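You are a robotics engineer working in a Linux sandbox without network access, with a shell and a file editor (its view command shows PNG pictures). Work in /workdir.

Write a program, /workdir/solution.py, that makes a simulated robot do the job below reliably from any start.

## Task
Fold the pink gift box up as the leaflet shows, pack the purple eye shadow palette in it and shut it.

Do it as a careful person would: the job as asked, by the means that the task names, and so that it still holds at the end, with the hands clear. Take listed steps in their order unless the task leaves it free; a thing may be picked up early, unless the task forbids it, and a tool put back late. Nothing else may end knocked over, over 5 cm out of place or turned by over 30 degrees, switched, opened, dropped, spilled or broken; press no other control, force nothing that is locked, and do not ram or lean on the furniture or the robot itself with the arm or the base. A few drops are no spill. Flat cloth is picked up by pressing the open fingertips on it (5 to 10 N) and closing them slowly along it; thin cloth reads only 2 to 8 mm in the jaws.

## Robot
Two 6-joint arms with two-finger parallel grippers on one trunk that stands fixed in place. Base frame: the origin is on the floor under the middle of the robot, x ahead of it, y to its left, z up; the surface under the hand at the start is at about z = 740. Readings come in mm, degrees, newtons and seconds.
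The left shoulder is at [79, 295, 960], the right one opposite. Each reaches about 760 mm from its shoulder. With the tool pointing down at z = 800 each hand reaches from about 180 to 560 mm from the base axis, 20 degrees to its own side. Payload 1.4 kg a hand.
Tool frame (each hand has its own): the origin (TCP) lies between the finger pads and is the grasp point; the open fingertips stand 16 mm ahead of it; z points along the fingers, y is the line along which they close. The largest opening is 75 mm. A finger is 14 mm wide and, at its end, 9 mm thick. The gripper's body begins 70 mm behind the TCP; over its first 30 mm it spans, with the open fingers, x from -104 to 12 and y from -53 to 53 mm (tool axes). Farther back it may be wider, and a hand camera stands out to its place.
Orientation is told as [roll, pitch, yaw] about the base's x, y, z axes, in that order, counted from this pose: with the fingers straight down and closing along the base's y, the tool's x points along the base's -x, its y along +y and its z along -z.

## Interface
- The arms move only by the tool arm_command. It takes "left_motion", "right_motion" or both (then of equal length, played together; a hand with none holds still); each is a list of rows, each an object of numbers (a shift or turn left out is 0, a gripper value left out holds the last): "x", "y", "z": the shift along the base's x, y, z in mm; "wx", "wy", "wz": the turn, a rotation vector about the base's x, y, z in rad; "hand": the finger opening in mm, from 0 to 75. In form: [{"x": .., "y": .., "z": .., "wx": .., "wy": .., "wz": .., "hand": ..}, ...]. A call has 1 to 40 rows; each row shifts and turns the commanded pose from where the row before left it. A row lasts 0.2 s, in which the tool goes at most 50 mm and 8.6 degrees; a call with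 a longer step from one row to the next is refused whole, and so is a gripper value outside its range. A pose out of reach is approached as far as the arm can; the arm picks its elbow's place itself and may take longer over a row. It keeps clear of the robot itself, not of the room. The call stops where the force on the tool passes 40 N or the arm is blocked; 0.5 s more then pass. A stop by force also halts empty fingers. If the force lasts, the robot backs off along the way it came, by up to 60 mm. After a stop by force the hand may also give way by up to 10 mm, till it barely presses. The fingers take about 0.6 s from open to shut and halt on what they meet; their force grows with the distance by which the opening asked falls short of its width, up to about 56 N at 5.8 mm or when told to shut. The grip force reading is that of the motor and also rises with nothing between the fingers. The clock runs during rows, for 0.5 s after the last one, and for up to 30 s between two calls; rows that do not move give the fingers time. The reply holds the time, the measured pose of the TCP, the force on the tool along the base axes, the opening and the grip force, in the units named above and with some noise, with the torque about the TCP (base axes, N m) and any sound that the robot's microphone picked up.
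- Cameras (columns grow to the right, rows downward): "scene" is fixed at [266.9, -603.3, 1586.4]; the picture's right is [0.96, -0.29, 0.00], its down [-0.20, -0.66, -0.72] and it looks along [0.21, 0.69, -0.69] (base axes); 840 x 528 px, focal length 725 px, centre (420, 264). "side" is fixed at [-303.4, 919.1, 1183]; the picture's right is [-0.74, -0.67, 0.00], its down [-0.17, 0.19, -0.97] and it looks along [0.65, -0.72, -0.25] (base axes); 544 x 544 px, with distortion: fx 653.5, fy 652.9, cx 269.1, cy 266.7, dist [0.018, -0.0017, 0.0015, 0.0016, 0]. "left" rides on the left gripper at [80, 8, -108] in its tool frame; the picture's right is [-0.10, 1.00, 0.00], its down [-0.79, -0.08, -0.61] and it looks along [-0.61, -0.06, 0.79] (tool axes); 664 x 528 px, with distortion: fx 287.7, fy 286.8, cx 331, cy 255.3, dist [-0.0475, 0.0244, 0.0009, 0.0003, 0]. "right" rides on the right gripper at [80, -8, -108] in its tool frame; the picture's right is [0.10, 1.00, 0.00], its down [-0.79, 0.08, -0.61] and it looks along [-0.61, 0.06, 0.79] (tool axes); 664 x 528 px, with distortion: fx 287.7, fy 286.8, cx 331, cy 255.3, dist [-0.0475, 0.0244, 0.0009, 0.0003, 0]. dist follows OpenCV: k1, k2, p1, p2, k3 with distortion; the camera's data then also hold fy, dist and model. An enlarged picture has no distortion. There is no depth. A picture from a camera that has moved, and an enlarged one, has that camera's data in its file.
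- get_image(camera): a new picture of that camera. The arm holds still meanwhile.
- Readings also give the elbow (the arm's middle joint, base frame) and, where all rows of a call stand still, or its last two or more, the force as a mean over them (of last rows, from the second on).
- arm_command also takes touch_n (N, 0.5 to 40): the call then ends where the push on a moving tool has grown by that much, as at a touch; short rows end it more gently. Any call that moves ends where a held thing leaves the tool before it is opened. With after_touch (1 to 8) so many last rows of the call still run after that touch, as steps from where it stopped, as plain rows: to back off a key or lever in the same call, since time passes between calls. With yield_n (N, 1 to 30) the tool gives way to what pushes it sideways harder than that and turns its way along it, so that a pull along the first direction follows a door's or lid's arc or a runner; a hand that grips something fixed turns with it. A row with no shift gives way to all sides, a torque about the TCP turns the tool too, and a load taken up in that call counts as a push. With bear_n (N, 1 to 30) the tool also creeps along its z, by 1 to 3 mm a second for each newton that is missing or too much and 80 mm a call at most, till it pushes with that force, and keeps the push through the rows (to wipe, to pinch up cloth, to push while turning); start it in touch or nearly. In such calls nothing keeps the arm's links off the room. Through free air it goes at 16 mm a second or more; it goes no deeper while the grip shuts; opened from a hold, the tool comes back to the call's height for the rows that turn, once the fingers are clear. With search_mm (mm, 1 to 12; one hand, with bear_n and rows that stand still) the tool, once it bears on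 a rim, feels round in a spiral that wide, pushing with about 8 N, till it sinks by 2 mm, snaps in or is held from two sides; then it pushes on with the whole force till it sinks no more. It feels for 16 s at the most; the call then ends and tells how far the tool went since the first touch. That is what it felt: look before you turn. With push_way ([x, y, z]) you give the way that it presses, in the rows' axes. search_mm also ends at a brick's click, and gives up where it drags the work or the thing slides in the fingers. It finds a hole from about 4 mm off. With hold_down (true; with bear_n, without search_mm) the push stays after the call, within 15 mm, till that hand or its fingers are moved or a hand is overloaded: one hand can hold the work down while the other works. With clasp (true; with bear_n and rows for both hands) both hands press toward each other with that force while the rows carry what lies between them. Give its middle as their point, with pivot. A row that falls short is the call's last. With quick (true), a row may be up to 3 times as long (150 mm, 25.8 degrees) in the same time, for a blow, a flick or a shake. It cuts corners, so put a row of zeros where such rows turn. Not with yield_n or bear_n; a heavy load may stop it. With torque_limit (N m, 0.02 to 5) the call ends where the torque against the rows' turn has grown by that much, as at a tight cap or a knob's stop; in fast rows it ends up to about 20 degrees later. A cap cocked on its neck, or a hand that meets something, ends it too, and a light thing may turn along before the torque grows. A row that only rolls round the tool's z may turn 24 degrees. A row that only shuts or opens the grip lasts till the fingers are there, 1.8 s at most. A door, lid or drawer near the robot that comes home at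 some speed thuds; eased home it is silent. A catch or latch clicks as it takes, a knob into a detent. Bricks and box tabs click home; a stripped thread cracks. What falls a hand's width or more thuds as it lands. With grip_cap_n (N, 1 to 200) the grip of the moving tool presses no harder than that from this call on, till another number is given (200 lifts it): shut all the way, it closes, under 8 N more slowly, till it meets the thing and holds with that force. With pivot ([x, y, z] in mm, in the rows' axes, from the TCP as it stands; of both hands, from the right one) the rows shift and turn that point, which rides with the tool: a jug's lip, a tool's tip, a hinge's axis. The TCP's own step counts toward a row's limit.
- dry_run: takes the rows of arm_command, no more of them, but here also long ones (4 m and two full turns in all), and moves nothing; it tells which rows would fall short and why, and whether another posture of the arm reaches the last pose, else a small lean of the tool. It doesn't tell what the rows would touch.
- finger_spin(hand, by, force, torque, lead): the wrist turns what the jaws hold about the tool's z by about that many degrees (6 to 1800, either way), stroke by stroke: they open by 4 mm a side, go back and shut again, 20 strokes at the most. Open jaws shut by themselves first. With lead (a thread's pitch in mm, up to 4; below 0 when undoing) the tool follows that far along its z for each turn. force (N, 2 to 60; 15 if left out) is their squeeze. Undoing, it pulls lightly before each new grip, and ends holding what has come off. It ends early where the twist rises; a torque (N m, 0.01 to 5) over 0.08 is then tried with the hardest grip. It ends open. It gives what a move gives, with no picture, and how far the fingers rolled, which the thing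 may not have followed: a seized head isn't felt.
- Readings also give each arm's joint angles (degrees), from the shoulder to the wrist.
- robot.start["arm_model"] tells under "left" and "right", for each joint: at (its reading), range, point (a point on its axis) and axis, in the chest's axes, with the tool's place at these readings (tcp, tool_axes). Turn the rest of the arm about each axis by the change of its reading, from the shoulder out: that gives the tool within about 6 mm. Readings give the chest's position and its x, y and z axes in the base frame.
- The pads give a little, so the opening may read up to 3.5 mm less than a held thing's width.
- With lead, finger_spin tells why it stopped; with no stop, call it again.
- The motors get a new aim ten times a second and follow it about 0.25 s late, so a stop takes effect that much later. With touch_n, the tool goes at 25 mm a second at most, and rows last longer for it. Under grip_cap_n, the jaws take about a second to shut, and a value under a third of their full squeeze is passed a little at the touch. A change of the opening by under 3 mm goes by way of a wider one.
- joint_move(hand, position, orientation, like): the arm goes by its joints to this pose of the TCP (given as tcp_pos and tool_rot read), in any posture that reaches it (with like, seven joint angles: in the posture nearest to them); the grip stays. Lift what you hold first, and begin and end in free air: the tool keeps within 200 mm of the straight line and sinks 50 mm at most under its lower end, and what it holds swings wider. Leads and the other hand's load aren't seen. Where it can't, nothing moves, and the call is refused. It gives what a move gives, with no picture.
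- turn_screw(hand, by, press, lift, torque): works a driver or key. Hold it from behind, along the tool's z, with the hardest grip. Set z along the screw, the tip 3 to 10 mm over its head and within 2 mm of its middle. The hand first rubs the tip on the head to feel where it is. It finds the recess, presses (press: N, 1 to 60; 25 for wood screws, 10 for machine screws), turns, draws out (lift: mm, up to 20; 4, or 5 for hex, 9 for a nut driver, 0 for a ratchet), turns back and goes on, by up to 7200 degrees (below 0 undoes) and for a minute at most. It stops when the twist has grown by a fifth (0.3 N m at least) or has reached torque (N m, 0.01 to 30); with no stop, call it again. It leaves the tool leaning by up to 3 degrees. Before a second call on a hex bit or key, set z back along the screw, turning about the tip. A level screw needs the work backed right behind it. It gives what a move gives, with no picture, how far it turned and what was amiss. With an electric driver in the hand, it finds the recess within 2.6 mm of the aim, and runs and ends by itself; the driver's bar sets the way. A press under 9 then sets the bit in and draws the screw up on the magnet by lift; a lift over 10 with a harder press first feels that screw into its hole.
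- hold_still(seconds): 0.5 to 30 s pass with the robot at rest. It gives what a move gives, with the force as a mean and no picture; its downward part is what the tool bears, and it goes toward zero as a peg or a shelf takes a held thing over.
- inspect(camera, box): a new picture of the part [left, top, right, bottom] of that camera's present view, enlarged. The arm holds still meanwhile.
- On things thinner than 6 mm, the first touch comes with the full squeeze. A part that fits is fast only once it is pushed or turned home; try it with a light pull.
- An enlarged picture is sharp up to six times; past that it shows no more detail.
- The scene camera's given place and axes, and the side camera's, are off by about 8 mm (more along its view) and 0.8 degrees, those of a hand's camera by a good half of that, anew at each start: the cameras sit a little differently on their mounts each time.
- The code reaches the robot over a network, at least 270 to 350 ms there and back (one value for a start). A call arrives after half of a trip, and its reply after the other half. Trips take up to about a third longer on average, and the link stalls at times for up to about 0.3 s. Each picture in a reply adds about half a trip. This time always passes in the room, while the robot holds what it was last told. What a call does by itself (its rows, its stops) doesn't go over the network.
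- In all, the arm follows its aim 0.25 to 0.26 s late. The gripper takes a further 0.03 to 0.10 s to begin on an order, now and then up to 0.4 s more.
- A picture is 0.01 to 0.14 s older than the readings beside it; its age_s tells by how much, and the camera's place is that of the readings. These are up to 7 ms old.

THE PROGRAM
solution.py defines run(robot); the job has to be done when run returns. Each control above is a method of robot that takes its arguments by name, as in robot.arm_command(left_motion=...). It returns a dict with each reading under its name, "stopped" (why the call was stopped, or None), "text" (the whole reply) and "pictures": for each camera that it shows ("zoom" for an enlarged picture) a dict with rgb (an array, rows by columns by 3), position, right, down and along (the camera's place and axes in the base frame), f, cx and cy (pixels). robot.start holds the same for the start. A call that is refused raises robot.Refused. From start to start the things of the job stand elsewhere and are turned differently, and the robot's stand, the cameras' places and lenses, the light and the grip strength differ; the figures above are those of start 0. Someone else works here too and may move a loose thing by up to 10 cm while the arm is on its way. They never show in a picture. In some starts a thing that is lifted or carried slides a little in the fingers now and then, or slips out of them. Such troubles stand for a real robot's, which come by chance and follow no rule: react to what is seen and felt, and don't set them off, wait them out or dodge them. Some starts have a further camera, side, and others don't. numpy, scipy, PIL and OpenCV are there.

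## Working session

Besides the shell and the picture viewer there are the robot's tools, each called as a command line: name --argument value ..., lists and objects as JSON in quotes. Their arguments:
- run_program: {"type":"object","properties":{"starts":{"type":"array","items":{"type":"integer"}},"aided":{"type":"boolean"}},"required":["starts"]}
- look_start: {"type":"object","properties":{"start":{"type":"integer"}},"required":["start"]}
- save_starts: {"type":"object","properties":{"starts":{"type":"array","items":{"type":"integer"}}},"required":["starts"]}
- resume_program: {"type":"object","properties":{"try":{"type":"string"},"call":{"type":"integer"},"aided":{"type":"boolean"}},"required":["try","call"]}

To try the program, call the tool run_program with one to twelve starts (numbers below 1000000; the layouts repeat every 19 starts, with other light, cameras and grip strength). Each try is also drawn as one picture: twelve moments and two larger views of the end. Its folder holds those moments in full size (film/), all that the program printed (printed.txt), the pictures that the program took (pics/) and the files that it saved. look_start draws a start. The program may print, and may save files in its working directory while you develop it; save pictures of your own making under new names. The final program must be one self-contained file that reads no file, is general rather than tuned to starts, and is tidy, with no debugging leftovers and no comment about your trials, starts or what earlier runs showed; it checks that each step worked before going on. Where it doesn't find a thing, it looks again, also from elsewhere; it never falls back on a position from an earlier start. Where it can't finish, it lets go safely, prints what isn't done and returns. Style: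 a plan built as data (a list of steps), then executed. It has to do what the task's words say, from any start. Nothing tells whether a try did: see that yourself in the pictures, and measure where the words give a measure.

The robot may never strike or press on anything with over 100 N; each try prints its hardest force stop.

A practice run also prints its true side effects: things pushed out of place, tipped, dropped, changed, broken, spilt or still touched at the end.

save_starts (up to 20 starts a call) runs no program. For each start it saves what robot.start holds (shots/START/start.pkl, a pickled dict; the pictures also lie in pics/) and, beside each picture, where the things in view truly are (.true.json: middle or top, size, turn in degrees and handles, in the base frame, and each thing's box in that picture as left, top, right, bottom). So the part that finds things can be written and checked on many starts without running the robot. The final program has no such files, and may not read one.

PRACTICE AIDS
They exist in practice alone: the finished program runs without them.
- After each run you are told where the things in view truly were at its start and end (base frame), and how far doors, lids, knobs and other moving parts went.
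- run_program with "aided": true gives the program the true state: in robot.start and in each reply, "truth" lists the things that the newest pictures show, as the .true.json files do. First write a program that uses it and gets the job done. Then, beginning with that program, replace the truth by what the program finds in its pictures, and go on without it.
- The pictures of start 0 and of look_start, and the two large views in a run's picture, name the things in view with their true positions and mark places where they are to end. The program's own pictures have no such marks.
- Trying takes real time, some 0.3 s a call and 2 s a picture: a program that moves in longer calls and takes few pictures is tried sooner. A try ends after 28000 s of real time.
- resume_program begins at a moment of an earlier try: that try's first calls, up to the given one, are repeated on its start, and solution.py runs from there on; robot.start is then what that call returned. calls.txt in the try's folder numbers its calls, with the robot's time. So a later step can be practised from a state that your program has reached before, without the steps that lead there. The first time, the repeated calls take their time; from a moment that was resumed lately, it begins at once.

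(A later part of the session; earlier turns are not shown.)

```bash
cd /workdir && ls && wc -l core.py vis.py track.py see.py hands.py skills.py job.py dev.py && cat core.py
```

```text
__pycache__
core.py
dev.py
feas.py
ghost.py
hands.py
job.py
lab.py
labjob.py
mont.py
old
pics
resume.txt
runs
see.py
shots
skills.py
solution.py
start0
track.py
vdata.py
vis.py
xlib.py
  343 core.py
  222 vis.py
  202 track.py
  134 see.py
  187 hands.py
  476 skills.py
  170 job.py
   68 dev.py
 1802 total
from collections import namedtuple
from contextlib import suppress
from itertools import product

import cv2
import numpy as np
from scipy.optimize import least_squares
from scipy.spatial.transform import Rotation

HANDS = ("left", "right")
TABLE = 740.0
CENTRE = np.array([350.0, 145.0])


def vec(*a):
    return np.array(a, float)


def first(items):
    return items[0]


def sind(deg):
    return np.sin(np.radians(deg))


def cosd(deg):
    return np.cos(np.radians(deg))


def wrap(deg):
    return (deg + 180) % 360 - 180


def ramp(value, low, high):
    return np.clip((value - low) / (high - low), 0, 1)


def shift(x=0.0, y=0.0, z=0.0):
    T = np.eye(4)
    T[:3, 3] = x, y, z
    return T


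def _turn(i, j, deg):
    T = np.eye(4)
    c, s = np.cos(np.radians(deg)), np.sin(np.radians(deg))
    T[i, i], T[i, j], T[j, i], T[j, j] = c, -s, s, c
    return T


def rx(deg):
    return _turn(1, 2, deg)


def ry(deg):
    return _turn(2, 0, deg)


def rz(deg):
    return _turn(0, 1, deg)


def twist(x):
    """Pose from a shift (mm) and a rotation vector (degrees)."""
    T = shift(*x[:3])
    T[:3, :3] = cv2.Rodrigues(np.radians(np.array(x[3:6], float)))[0]
    return T


def untwist(T):
    return np.r_[T[:3, 3], np.degrees(Rotation.from_matrix(T[:3, :3]).as_rotvec())]


def inv(T):
    I = np.eye(4)
    I[:3, :3] = T[:3, :3].T
    I[:3, 3] = -T[:3, :3].T @ T[:3, 3]
    return I


def apply(T, P):
    return np.asarray(P, float) @ T[:3, :3].T + T[:3, 3]


def gap(A, B):
    """Shift and turn, in the common outer frame, that lead from pose A to pose B."""
    return np.r_[B[:3, 3] - A[:3, 3], untwist(B @ inv(A))[3:]]


def blend(A, B, u):
    d = gap(A, B) * u
    T = twist(np.r_[0, 0, 0, d[3:]]) @ A
    T[:3, 3] = A[:3, 3] + d[:3]
    return T


def flat(p):
    """Pose on the table from (x, y, heading)."""
    return shift(p[0], p[1], TABLE) @ rz(p[2])


def heading(v):
    return np.degrees(np.arctan2(v[1], v[0]))


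DOWN = ry(180)
TIP = shift(z=16)
PRESS = vec(0, 0, -1, 0, 0, 0)
LINKS = (20.0, 264.0, 252.2, 74.0)
ELBOW_BEND = 13.76
WRIST_TO_TIP = shift(44, 0, 166.3) @ TIP
Q_LOW, Q_HIGH = vec(-148, -88, 18, -88, -88, -118), vec(148, 118, 175, 88, 88, 118)
HAND_BALLS = np.array([(-44, 0, -140, 72), (-26, 0, -70, 50)])
STAND = (170, 895)
STIFFNESS = np.radians(vec(80, 80, 80, 10, 10, 10))
STICTION = vec(0.1, 0.3, 0.2, 0.2, 0.15, 0.15)
CAL_MEAN = np.r_[np.zeros(18), 0.05, 0.05, 0.15, 0.5, 0.5, 0.5, 0]
CAL_SPREAD = np.r_[2, 2, 2, 4, 3, 4, 4, 4, 7, .5, .5, .5, 10, 10, 5, 1, 1, .5, .01, .08, .1, .2, .2, .01, 3]


class Arm:
    def __init__(self, hand, start):
        self.hand, self.sign = hand, (-1 if hand == "left" else 1)
        self.root = shift(60, -300 * self.sign, 960)
        self.cal = CAL_MEAN.copy()
        along, right = vec(-0.609, 0.06 * self.sign, 0.791), vec(0.0975 * self.sign, 0.995, 0)
        along /= np.linalg.norm(along)
        right -= along * (right @ along)
        right /= np.linalg.norm(right)
        self.mount = shift(80, -8 * self.sign, -124)
        self.mount[:3, :3] = np.array([right, np.cross(along, right), along]).T
        self.read(start)
        self.aim_q = self.q.copy()
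        self.bias = np.zeros(6)
        self.drag = np.zeros(6)
        self.goal, self.push = self.pose(), np.zeros(6)
        self.opening, self.lost = self.width, False

    def read(self, reply):
        h, j = self.hand, reply[self.hand + "_joint angles"]
        self.q = vec(self.sign * j[0], j[1], j[3], j[4], self.sign * (j[5] - 90), self.sign * j[6])
        r = reply[h + "_tool_rot"]
        q = self.solve(shift(*reply[h + "_tcp_pos"]) @ rz(r[2]) @ ry(r[1]) @ rx(r[0]) @ DOWN @ TIP)
        if q is not None and np.abs(q - self.q).max() < 0.5:
            self.q = (self.q + q) / 2
        self.width = reply[h + "_grip_width"]

    def resync(self):
        self.aim_q, self.drag = self.q.copy(), np.zeros(6)
        self.goal, self.push, self.opening, self.lost = self.pose(), np.zeros(6), -9, True

    def recalibrate(self, cal):
        q = self.plan(self.goal, self.push)[0]
        self.cal = cal
        self.goal = self.true_pose(q, self.levers(q)[1])

    def chain(self, q):
        steps = (rz(q[0]), shift(LINKS[0]) @ ry(q[1]), shift(z=LINKS[1]) @ ry(q[2] - ELBOW_BEND),
                 shift(z=LINKS[2]) @ ry(q[3] + ELBOW_BEND), shift(z=LINKS[3]) @ rx(q[4]), rz(q[5]), WRIST_TO_TIP)
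        frames = [self.root]
        for step in steps:
            frames.append(frames[-1] @ step)
        return np.array(frames[1:])

    def solve(self, T):
        w = (inv(self.root) @ T @ inv(WRIST_TO_TIP))[:3, 3]
        bearing = heading(w)
        M = (rz(-bearing) @ T)[:3, :3]
        pitch = np.arctan2(M[0, 2], M[2, 2]) % (2 * np.pi)
        r, z = np.hypot(w[0], w[1]) - LINKS[0] - LINKS[3] * np.sin(pitch), w[2] - LINKS[3] * np.cos(pitch)
        c = (r * r + z * z - LINKS[1] ** 2 - LINKS[2] ** 2) / (2 * LINKS[1] * LINKS[2])
        if abs(c) > 1:
            return None
        elbow = np.arccos(c)
        shoulder = np.arctan2(r, z) - np.arctan2(LINKS[2] * np.sin(elbow), LINKS[1] + LINKS[2] * c)
        q = np.degrees(vec(0, shoulder, elbow, pitch - shoulder - elbow, -np.arcsin(M[1, 2]), np.arctan2(M[1, 0], M[1, 1])))
        return q + vec(bearing, 0, ELBOW_BEND, -ELBOW_BEND, 0, 0)

    def levers(self, q):
        """Joint torques (N m) for each newton at the fingertips, and those of the arm's weight."""
        C = self.chain(q)
        P, axes = C[:, :3, 3], C[np.arange(6), :3, [2, 1, 1, 1, 0, 2]]
        centres = np.array([(P[1] + P[2]) / 2, (P[2] + P[3]) / 2, (P[3] + P[4]) / 2, P[4], P[4] + 70 * axes[5]])
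        weights = -9.81 * np.triu(np.ones((6, 6)))[:, 1:] * vec(1.2, 1.0, 0.45, 0.4, 0.6)
        arm = (weights[:, :, None] * (centres[None] - P[:6, None])).sum(1)
        return np.c_[np.cross(axes, P[6] - P[:6]), axes] / 1000, (axes[:, 0] * arm[:, 1] - axes[:, 1] * arm[:, 0]) / 1000

    def _slip(self, cal):
        return self.root @ twist(cal[12:18]) @ inv(self.root)

    def true_pose(self, q, torque, cal=None):
        cal = self.cal if cal is None else cal
        return self._slip(cal) @ self.chain(q + cal[:6] + cal[18:24] * torque)[6] @ shift(z=cal[24])

    def pose(self):
        return self.true_pose(self.q, self.strain())

    def strain(self):
        return self.levers(self.q)[1] - self.load()

    def load(self):
        """Joint torques with which the arm pushes on things."""
        lag = self.aim_q - self.bias - self.q
        return (lag - np.clip(lag, -STICTION, STICTION)) * STIFFNESS

    def camera(self, cal=None):
        cal = self.cal if cal is None else cal
        return shift(z=-cal[24]) @ self.mount @ twist(cal[6:12])

    def plan(self, T, push):
        """Motor angles at which the fingertips truly are at T, and the aim that makes them push so."""
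        q = self.solve(inv(self._slip(self.cal)) @ T @ shift(z=-self.cal[24]))
        if q is None:
            return None, None
        J, weight = self.levers(q)
        q = q - self.cal[:6] - self.cal[18:24] * (weight - J @ push)
        return q, q + J @ push / STIFFNESS

    def margin(self, T, push=np.zeros(6)):
        q = self.plan(T, push)[1]
        if q is None:
            return -99
        x, _, z = apply(T, HAND_BALLS[:, :3]).T
        room = np.hypot(np.maximum(x - STAND[0], 0), np.maximum(z - STAND[1], 0)) - HAND_BALLS[:, 3]
        x, _, z = apply(T, self.mount[:3, 3])
        return min((q - Q_LOW).min(), (Q_HIGH - q).min(), room.min() + 4, max(x - 160, z - 960))

    def row(self, before, after):
        d = gap(self.chain(before)[6] @ inv(TIP), self.chain(after)[6] @ inv(TIP))
        return dict(zip(("x", "y", "z", "wx", "wy", "wz"), map(float, np.r_[d[:3], np.radians(d[3:])])))

    def force(self):
        """Push of the fingertips, from how far the joints lag behind their aim."""
        J = self.levers(self.q)[0][:, :3]
        w = 1 / (STICTION * STIFFNESS + 0.03)
        return np.linalg.lstsq(J * w[:, None], (self.aim_q - self.bias - self.q) * STIFFNESS * w, rcond=None)[0]

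    def wrench(self):
        return np.linalg.solve(self.levers(self.q)[0], (self.aim_q - self.bias - self.q) * STIFFNESS)


class Trouble(Exception):
    pass


class Way:
    """A way point of the fingertips."""
    def __init__(self, T, push=(0, 0, 0), opening=None, speed=60, at=None, moment=(0, 0, 0), time=0):
        lever = np.zeros(3) if at is None else at - T[:3, 3]
        self.push = np.array(push, float) if len(push) == 6 else np.r_[push, np.cross(lever, push) + moment]
        self.T, self.opening, self.speed, self.time = T, opening, speed, time


class Body:
    def __init__(self, robot):
        self.robot = robot
        self.arms = {h: Arm(h, robot.start) for h in HANDS}
        self.reply = robot.start
        self.clicks = 0

    def take(self, reply):
        self.reply = reply
        self.clicks += str(reply.get("heard")).count("click")
        for arm in self.arms.values():
            arm.read(reply)

    def _track(self, arm, ways):
        out, T, push, opening = [], arm.goal, arm.push, None
        for way in ways:
            d = gap(T, way.T)
            n = int(np.ceil(max(1, np.linalg.norm(d[:3]) / (0.2 * way.speed), np.linalg.norm(d[3:]) / min(7, 0.07 * way.speed),
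                                np.linalg.norm((way.push - push)[:3]) / 2.5, way.time / 0.2) - 1e-6))
            for u in np.arange(1, n + 1) / n:
                width = way.opening if opening is None or way.opening is None else opening + u * (way.opening - opening)
                out.append((blend(T, way.T, u), push + u * (way.push - push), width))
            T, push, opening = way.T, way.push, way.opening
        return out

    def _rows(self, arm, track):
        rows, states = [], []
        last_q, aim, drag, opening = arm.plan(arm.goal, arm.push)[0], arm.aim_q, arm.drag, arm.opening
        for T, push, width in track:
            q, want = arm.plan(T, push)
            if q is None or (want < Q_LOW - 2).any() or (want > Q_HIGH - 1).any():
                raise Trouble("the %s arm cannot reach %s" % (arm.hand, T[:3, 3].round()))
            drag = np.clip(drag + (q - last_q), -STICTION, STICTION)
            want = want + drag + arm.bias
            row = arm.row(aim, want)
            if width is not None and (abs(width - opening) >= 3 or (width in (0, 75) and width != opening)):
                row["hand"] = opening = float(np.clip(width, 0, 75))
            rows.append(row)
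            states.append((T, push, opening, want, drag))
            last_q, aim = q, want
        return rows, states

    def move(self, cap=None, **ways):
        options = {} if cap is None else {"grip_cap_n": cap}
        tracks = {h: self._track(self.arms[h], w) for h, w in ways.items()}
        n = max(map(len, tracks.values()))
        plans = {h: self._rows(self.arms[h], t + t[-1:] * (n - len(t))) for h, t in tracks.items()}
        for i in range(0, n, 40):
            self.take(self.robot.arm_command(**{h + "_motion": rows[i:i + 40] for h, (rows, _) in plans.items()}, **options))
            for h, (_, states) in plans.items():
                arm = self.arms[h]
                arm.goal, arm.push, arm.opening, arm.aim_q, arm.drag = states[min(i + 40, n) - 1]
            if self.reply["stopped"] or "short" in self.reply["text"]:
                for h in plans:
                    self.arms[h].resync()
                return False
        return True

    def allows(self, hand, ways):
        """Whether the arm can pass these way points without meeting the robot itself."""
        arm = self.arms[hand]
        aims = [arm.aim_q] + [arm.plan(way.T, way.push)[1] for way in ways]
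        if any(q is None for q in aims):
            return False
        return "short" not in self.robot.dry_run(**{hand + "_motion": list(map(arm.row, aims, aims[1:]))[:40]})["text"]

    def wait(self, seconds):
        self.take(self.robot.hold_still(seconds=seconds))

    def free(self, cap=None, **ways):
        """A move that ends in free air, where the readings show what the motors aim at."""
        done = self.move(cap, **ways)
        for h in ways:
            arm = self.arms[h]
            if done and arm.lost:
                arm.aim_q, arm.lost = arm.q + arm.drag + arm.bias, False
                arm.goal = arm.pose()
        return done

    def settle(self, hand, within=1.0, tries=3):
        """In free air: bring the fingertips to their goal in spite of the joints' friction."""
        arm = self.arms[hand]
        for _ in range(tries):
            if np.linalg.norm(gap(arm.pose(), arm.goal)[:3]) < within:
                break
            miss = arm.plan(arm.goal, arm.push)[0] - arm.q
            keep, arm.bias = arm.bias, arm.bias + miss
            self.move(**{hand: [Way(arm.goal, arm.push)]})
            arm.bias = keep
```

```bash
cd /workdir && cat dev.py && cat solution.py
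```

```text
from job import *
np.set_printoptions(suppress=True,precision=1,linewidth=170)
SHORT={'pink gift box':'box','purple eye shadow palette':'pal','left side':'sideL','right side':'sideR','left front ear':'fearL','right front ear':'fearR','left back ear':'bearL','right back ear':'bearR','front wall':'front','wall top':'top','inner wall':'inner','back wall':'back','lid':'lid','lid flap':'flap','left lid wing':'wingL','right lid wing':'wingR','folded lilac t-shirt':'shirt'}
HINGES=[n for n in SHORT.values() if n not in('box','pal','shirt')]
class Spy:
    """wraps the robot and keeps the newest truth"""
    def __init__(s,robot): s._r=robot; s.start=robot.start; s.Refused=robot.Refused; s.T={}; s.clock=0; s.calls=0; s.states={}; s.log={}; s.job=None; s.looks=[]; s.note(robot.start)
    def note(s,r):
        s.clock=r.get('clock',s.clock)
        for t in r.get('truth',[])[::-1]:
            n=SHORT.get(t['name']) or SHORT.get(t['name'].replace('pink gift box ',''))
            if n: s.T[n]=dict(t,at=s.clock)
    def __getattr__(s,n):
        def f(**k):
            r=getattr(s._r,n)(**k); s.note(r); s.calls+=1; s.log[s.calls]=(n,{a:b for a,b in r.items() if a not in('pictures','truth')},{m:t['now'] for m,t in s.T.items() if 'now' in t and t['at']==s.clock})
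            extra=[l[:110] for l in r['text'].split('\n') if l and not l.startswith(('left_','right_','chest','clock')) and 'joints allow' not in l and 'stops so far' not in l and 'held thing' not in l] if n=='arm_command' else 0
            if extra: say('   NOTE',s.calls,extra)
            return r
        return f
    def snap(s):
        j=s.job; s.states[s.calls]=pickle.dumps(({h:j.arms[h].__dict__ for h in HANDS},{k:v for k,v in j.eyes.__dict__.items() if k not in('body','robot','arms','views')},s.T,{k:v for k,v in j.__dict__.items() if k not in('body','eyes','arms')},j.body.clicks))
    def box(s,n='box'): b=s.T[n]; return vec(*b['centre'][:2],b['yaw'])
    def ang(s,*ns): return ' '.join('%s=%s%s'%(n,s.T[n]['now'] if n in s.T else None,'' if n in s.T and s.T[n]['at']==s.clock else '?') for n in ns)
LINES=[]
def say(*a): LINES.append(' '.join(map(str,a))); (ECHO and print(*a))
ECHO=False
def unflat(T): return vec(T[0,3],T[1,3],heading(T[:2,0]))
class Truth(Eyes):
    W=np.eye(4)
    def calibrate(s):
        r=super().calibrate(); s.W=flat(s.box)@inv(flat(s.robot.box())); return r
    def tell(s):
        r=s.robot; s.box=unflat(s.W@flat(r.box())); s.angles={n:r.T[n]['now'] for n in HINGES if n in r.T}
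        if 'pal' in r.T: s.palette=unflat(s.W@flat(r.box('pal')))
    def look(s,*moved):
        before=s.box,dict(s.angles); r=s.robot
        super().look(*moved)
        if s.palette is None or not s.angle('sideL')+s.angle('sideR')>5 or s.angle('back')>35: s.views+=[s.view('right'),s.view('scene')]
        s.tell(); r.looks.append(dict(call=r.calls,views=[(cv2.imencode('.jpg',v.rgb,[1,96,cv2.IMWRITE_JPEG_SAMPLING_FACTOR,cv2.IMWRITE_JPEG_SAMPLING_FACTOR_444])[1],v.f,v.c,v.R,v.p) for v in s.views],before=before,moved=moved,box=s.box,angles=dict(s.angles),fresh=[n for n in r.T if r.T[n]['at']>=r.clock-2],palette=s.palette,clicks=s.body.clicks))
        say('   LOOK',r.calls,'t=%d'%r.clock,r.box().round(),' '.join('%s=%.0f'%(n,s.angle(n)) for n in moved)); r.snap()
    def room(s,p):
        P=corners(p,PALETTE); y=s.robot.T['shirt']['centre'][1]+143 if 'shirt' in s.robot.T else -400
        return min(P[:,1].min()-y,max(555,s.robot.T['shirt']['centre'][0]+224 if 'shirt' in s.robot.T else 0)-P[:,0].max(),P[:,0].min()-290)
class Dev(Job):
    def show(s,tag,hand=None,H=None,*names):
        r=s.body.robot
        if not(isinstance(hand,str) and hand in HANDS): return say(r.calls,tag,hand,*([H,*names] if H is not None else []))
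        a=s.arms[hand]; T=inv(H)@a.pose()
        if tag=='holder': return say('   holder',hand,'low z %.1f'%apply(T,[(x,y,0) for x in(-7,7) for y in(-8,8)])[:,2].min(),'F',a.force().round())
        say('  ',r.calls,tag,T[:3,3].round(),'tilt %.0f'%np.degrees(np.arcsin(T[0,2])),'F',(H[:3,:3].T@a.force()).round(),'w %.1f g %.0f'%(a.width,s.body.reply[hand+'_grasp_force']),r.ang(*names+(('top','front') if 'inner' in names else ())).replace('fear','f').replace('side','s'))
def session(f,eyes_class=None):
    def run(robot):
        robot=Spy(robot); body=Body(robot); eyes=(eyes_class or Truth)(body); robot.job=job=Dev(body,eyes)
        if robot.start['clock']>0:
            name,call=open('/workdir/resume.txt').read().split(); robot.calls=int(call)
            robot.states={k:v for k,v in pickle.load(open('/workdir/runs/%s/states.pkl'%name,'rb')).items() if k<=robot.calls}
            a,e,T,j,body.clicks=pickle.loads(robot.states[robot.calls]); eyes.__dict__.update(e); job.__dict__.update(j); robot.T={**T,**robot.T}
            for h in HANDS:
                arm=body.arms[h]; q=arm.q.copy(); arm.__dict__.update(a[h])
                if np.abs(q-arm.q).max()>.5: say('replay differs',h,q-arm.q); arm.read(robot.start); arm.resync()
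        try: print('RESULT',f(job))
        except Trouble as e: print('TROUBLE',e)
        except Exception:
            import traceback; print(traceback.format_exc()[-600:])
        finally:
            for n,x in(('states',robot.states),('log',robot.log),('looks',robot.looks)): pickle.dump(x,open(n+'.pkl','wb'))
            open('say.txt','w').write('\n'.join(LINES)+'\n')
    return run
import sys; sys.path.insert(0,'/workdir')
from dev import *
@session
def run(job):
  step=execute(job,PLAN); job.rest(); return step and step.what
```

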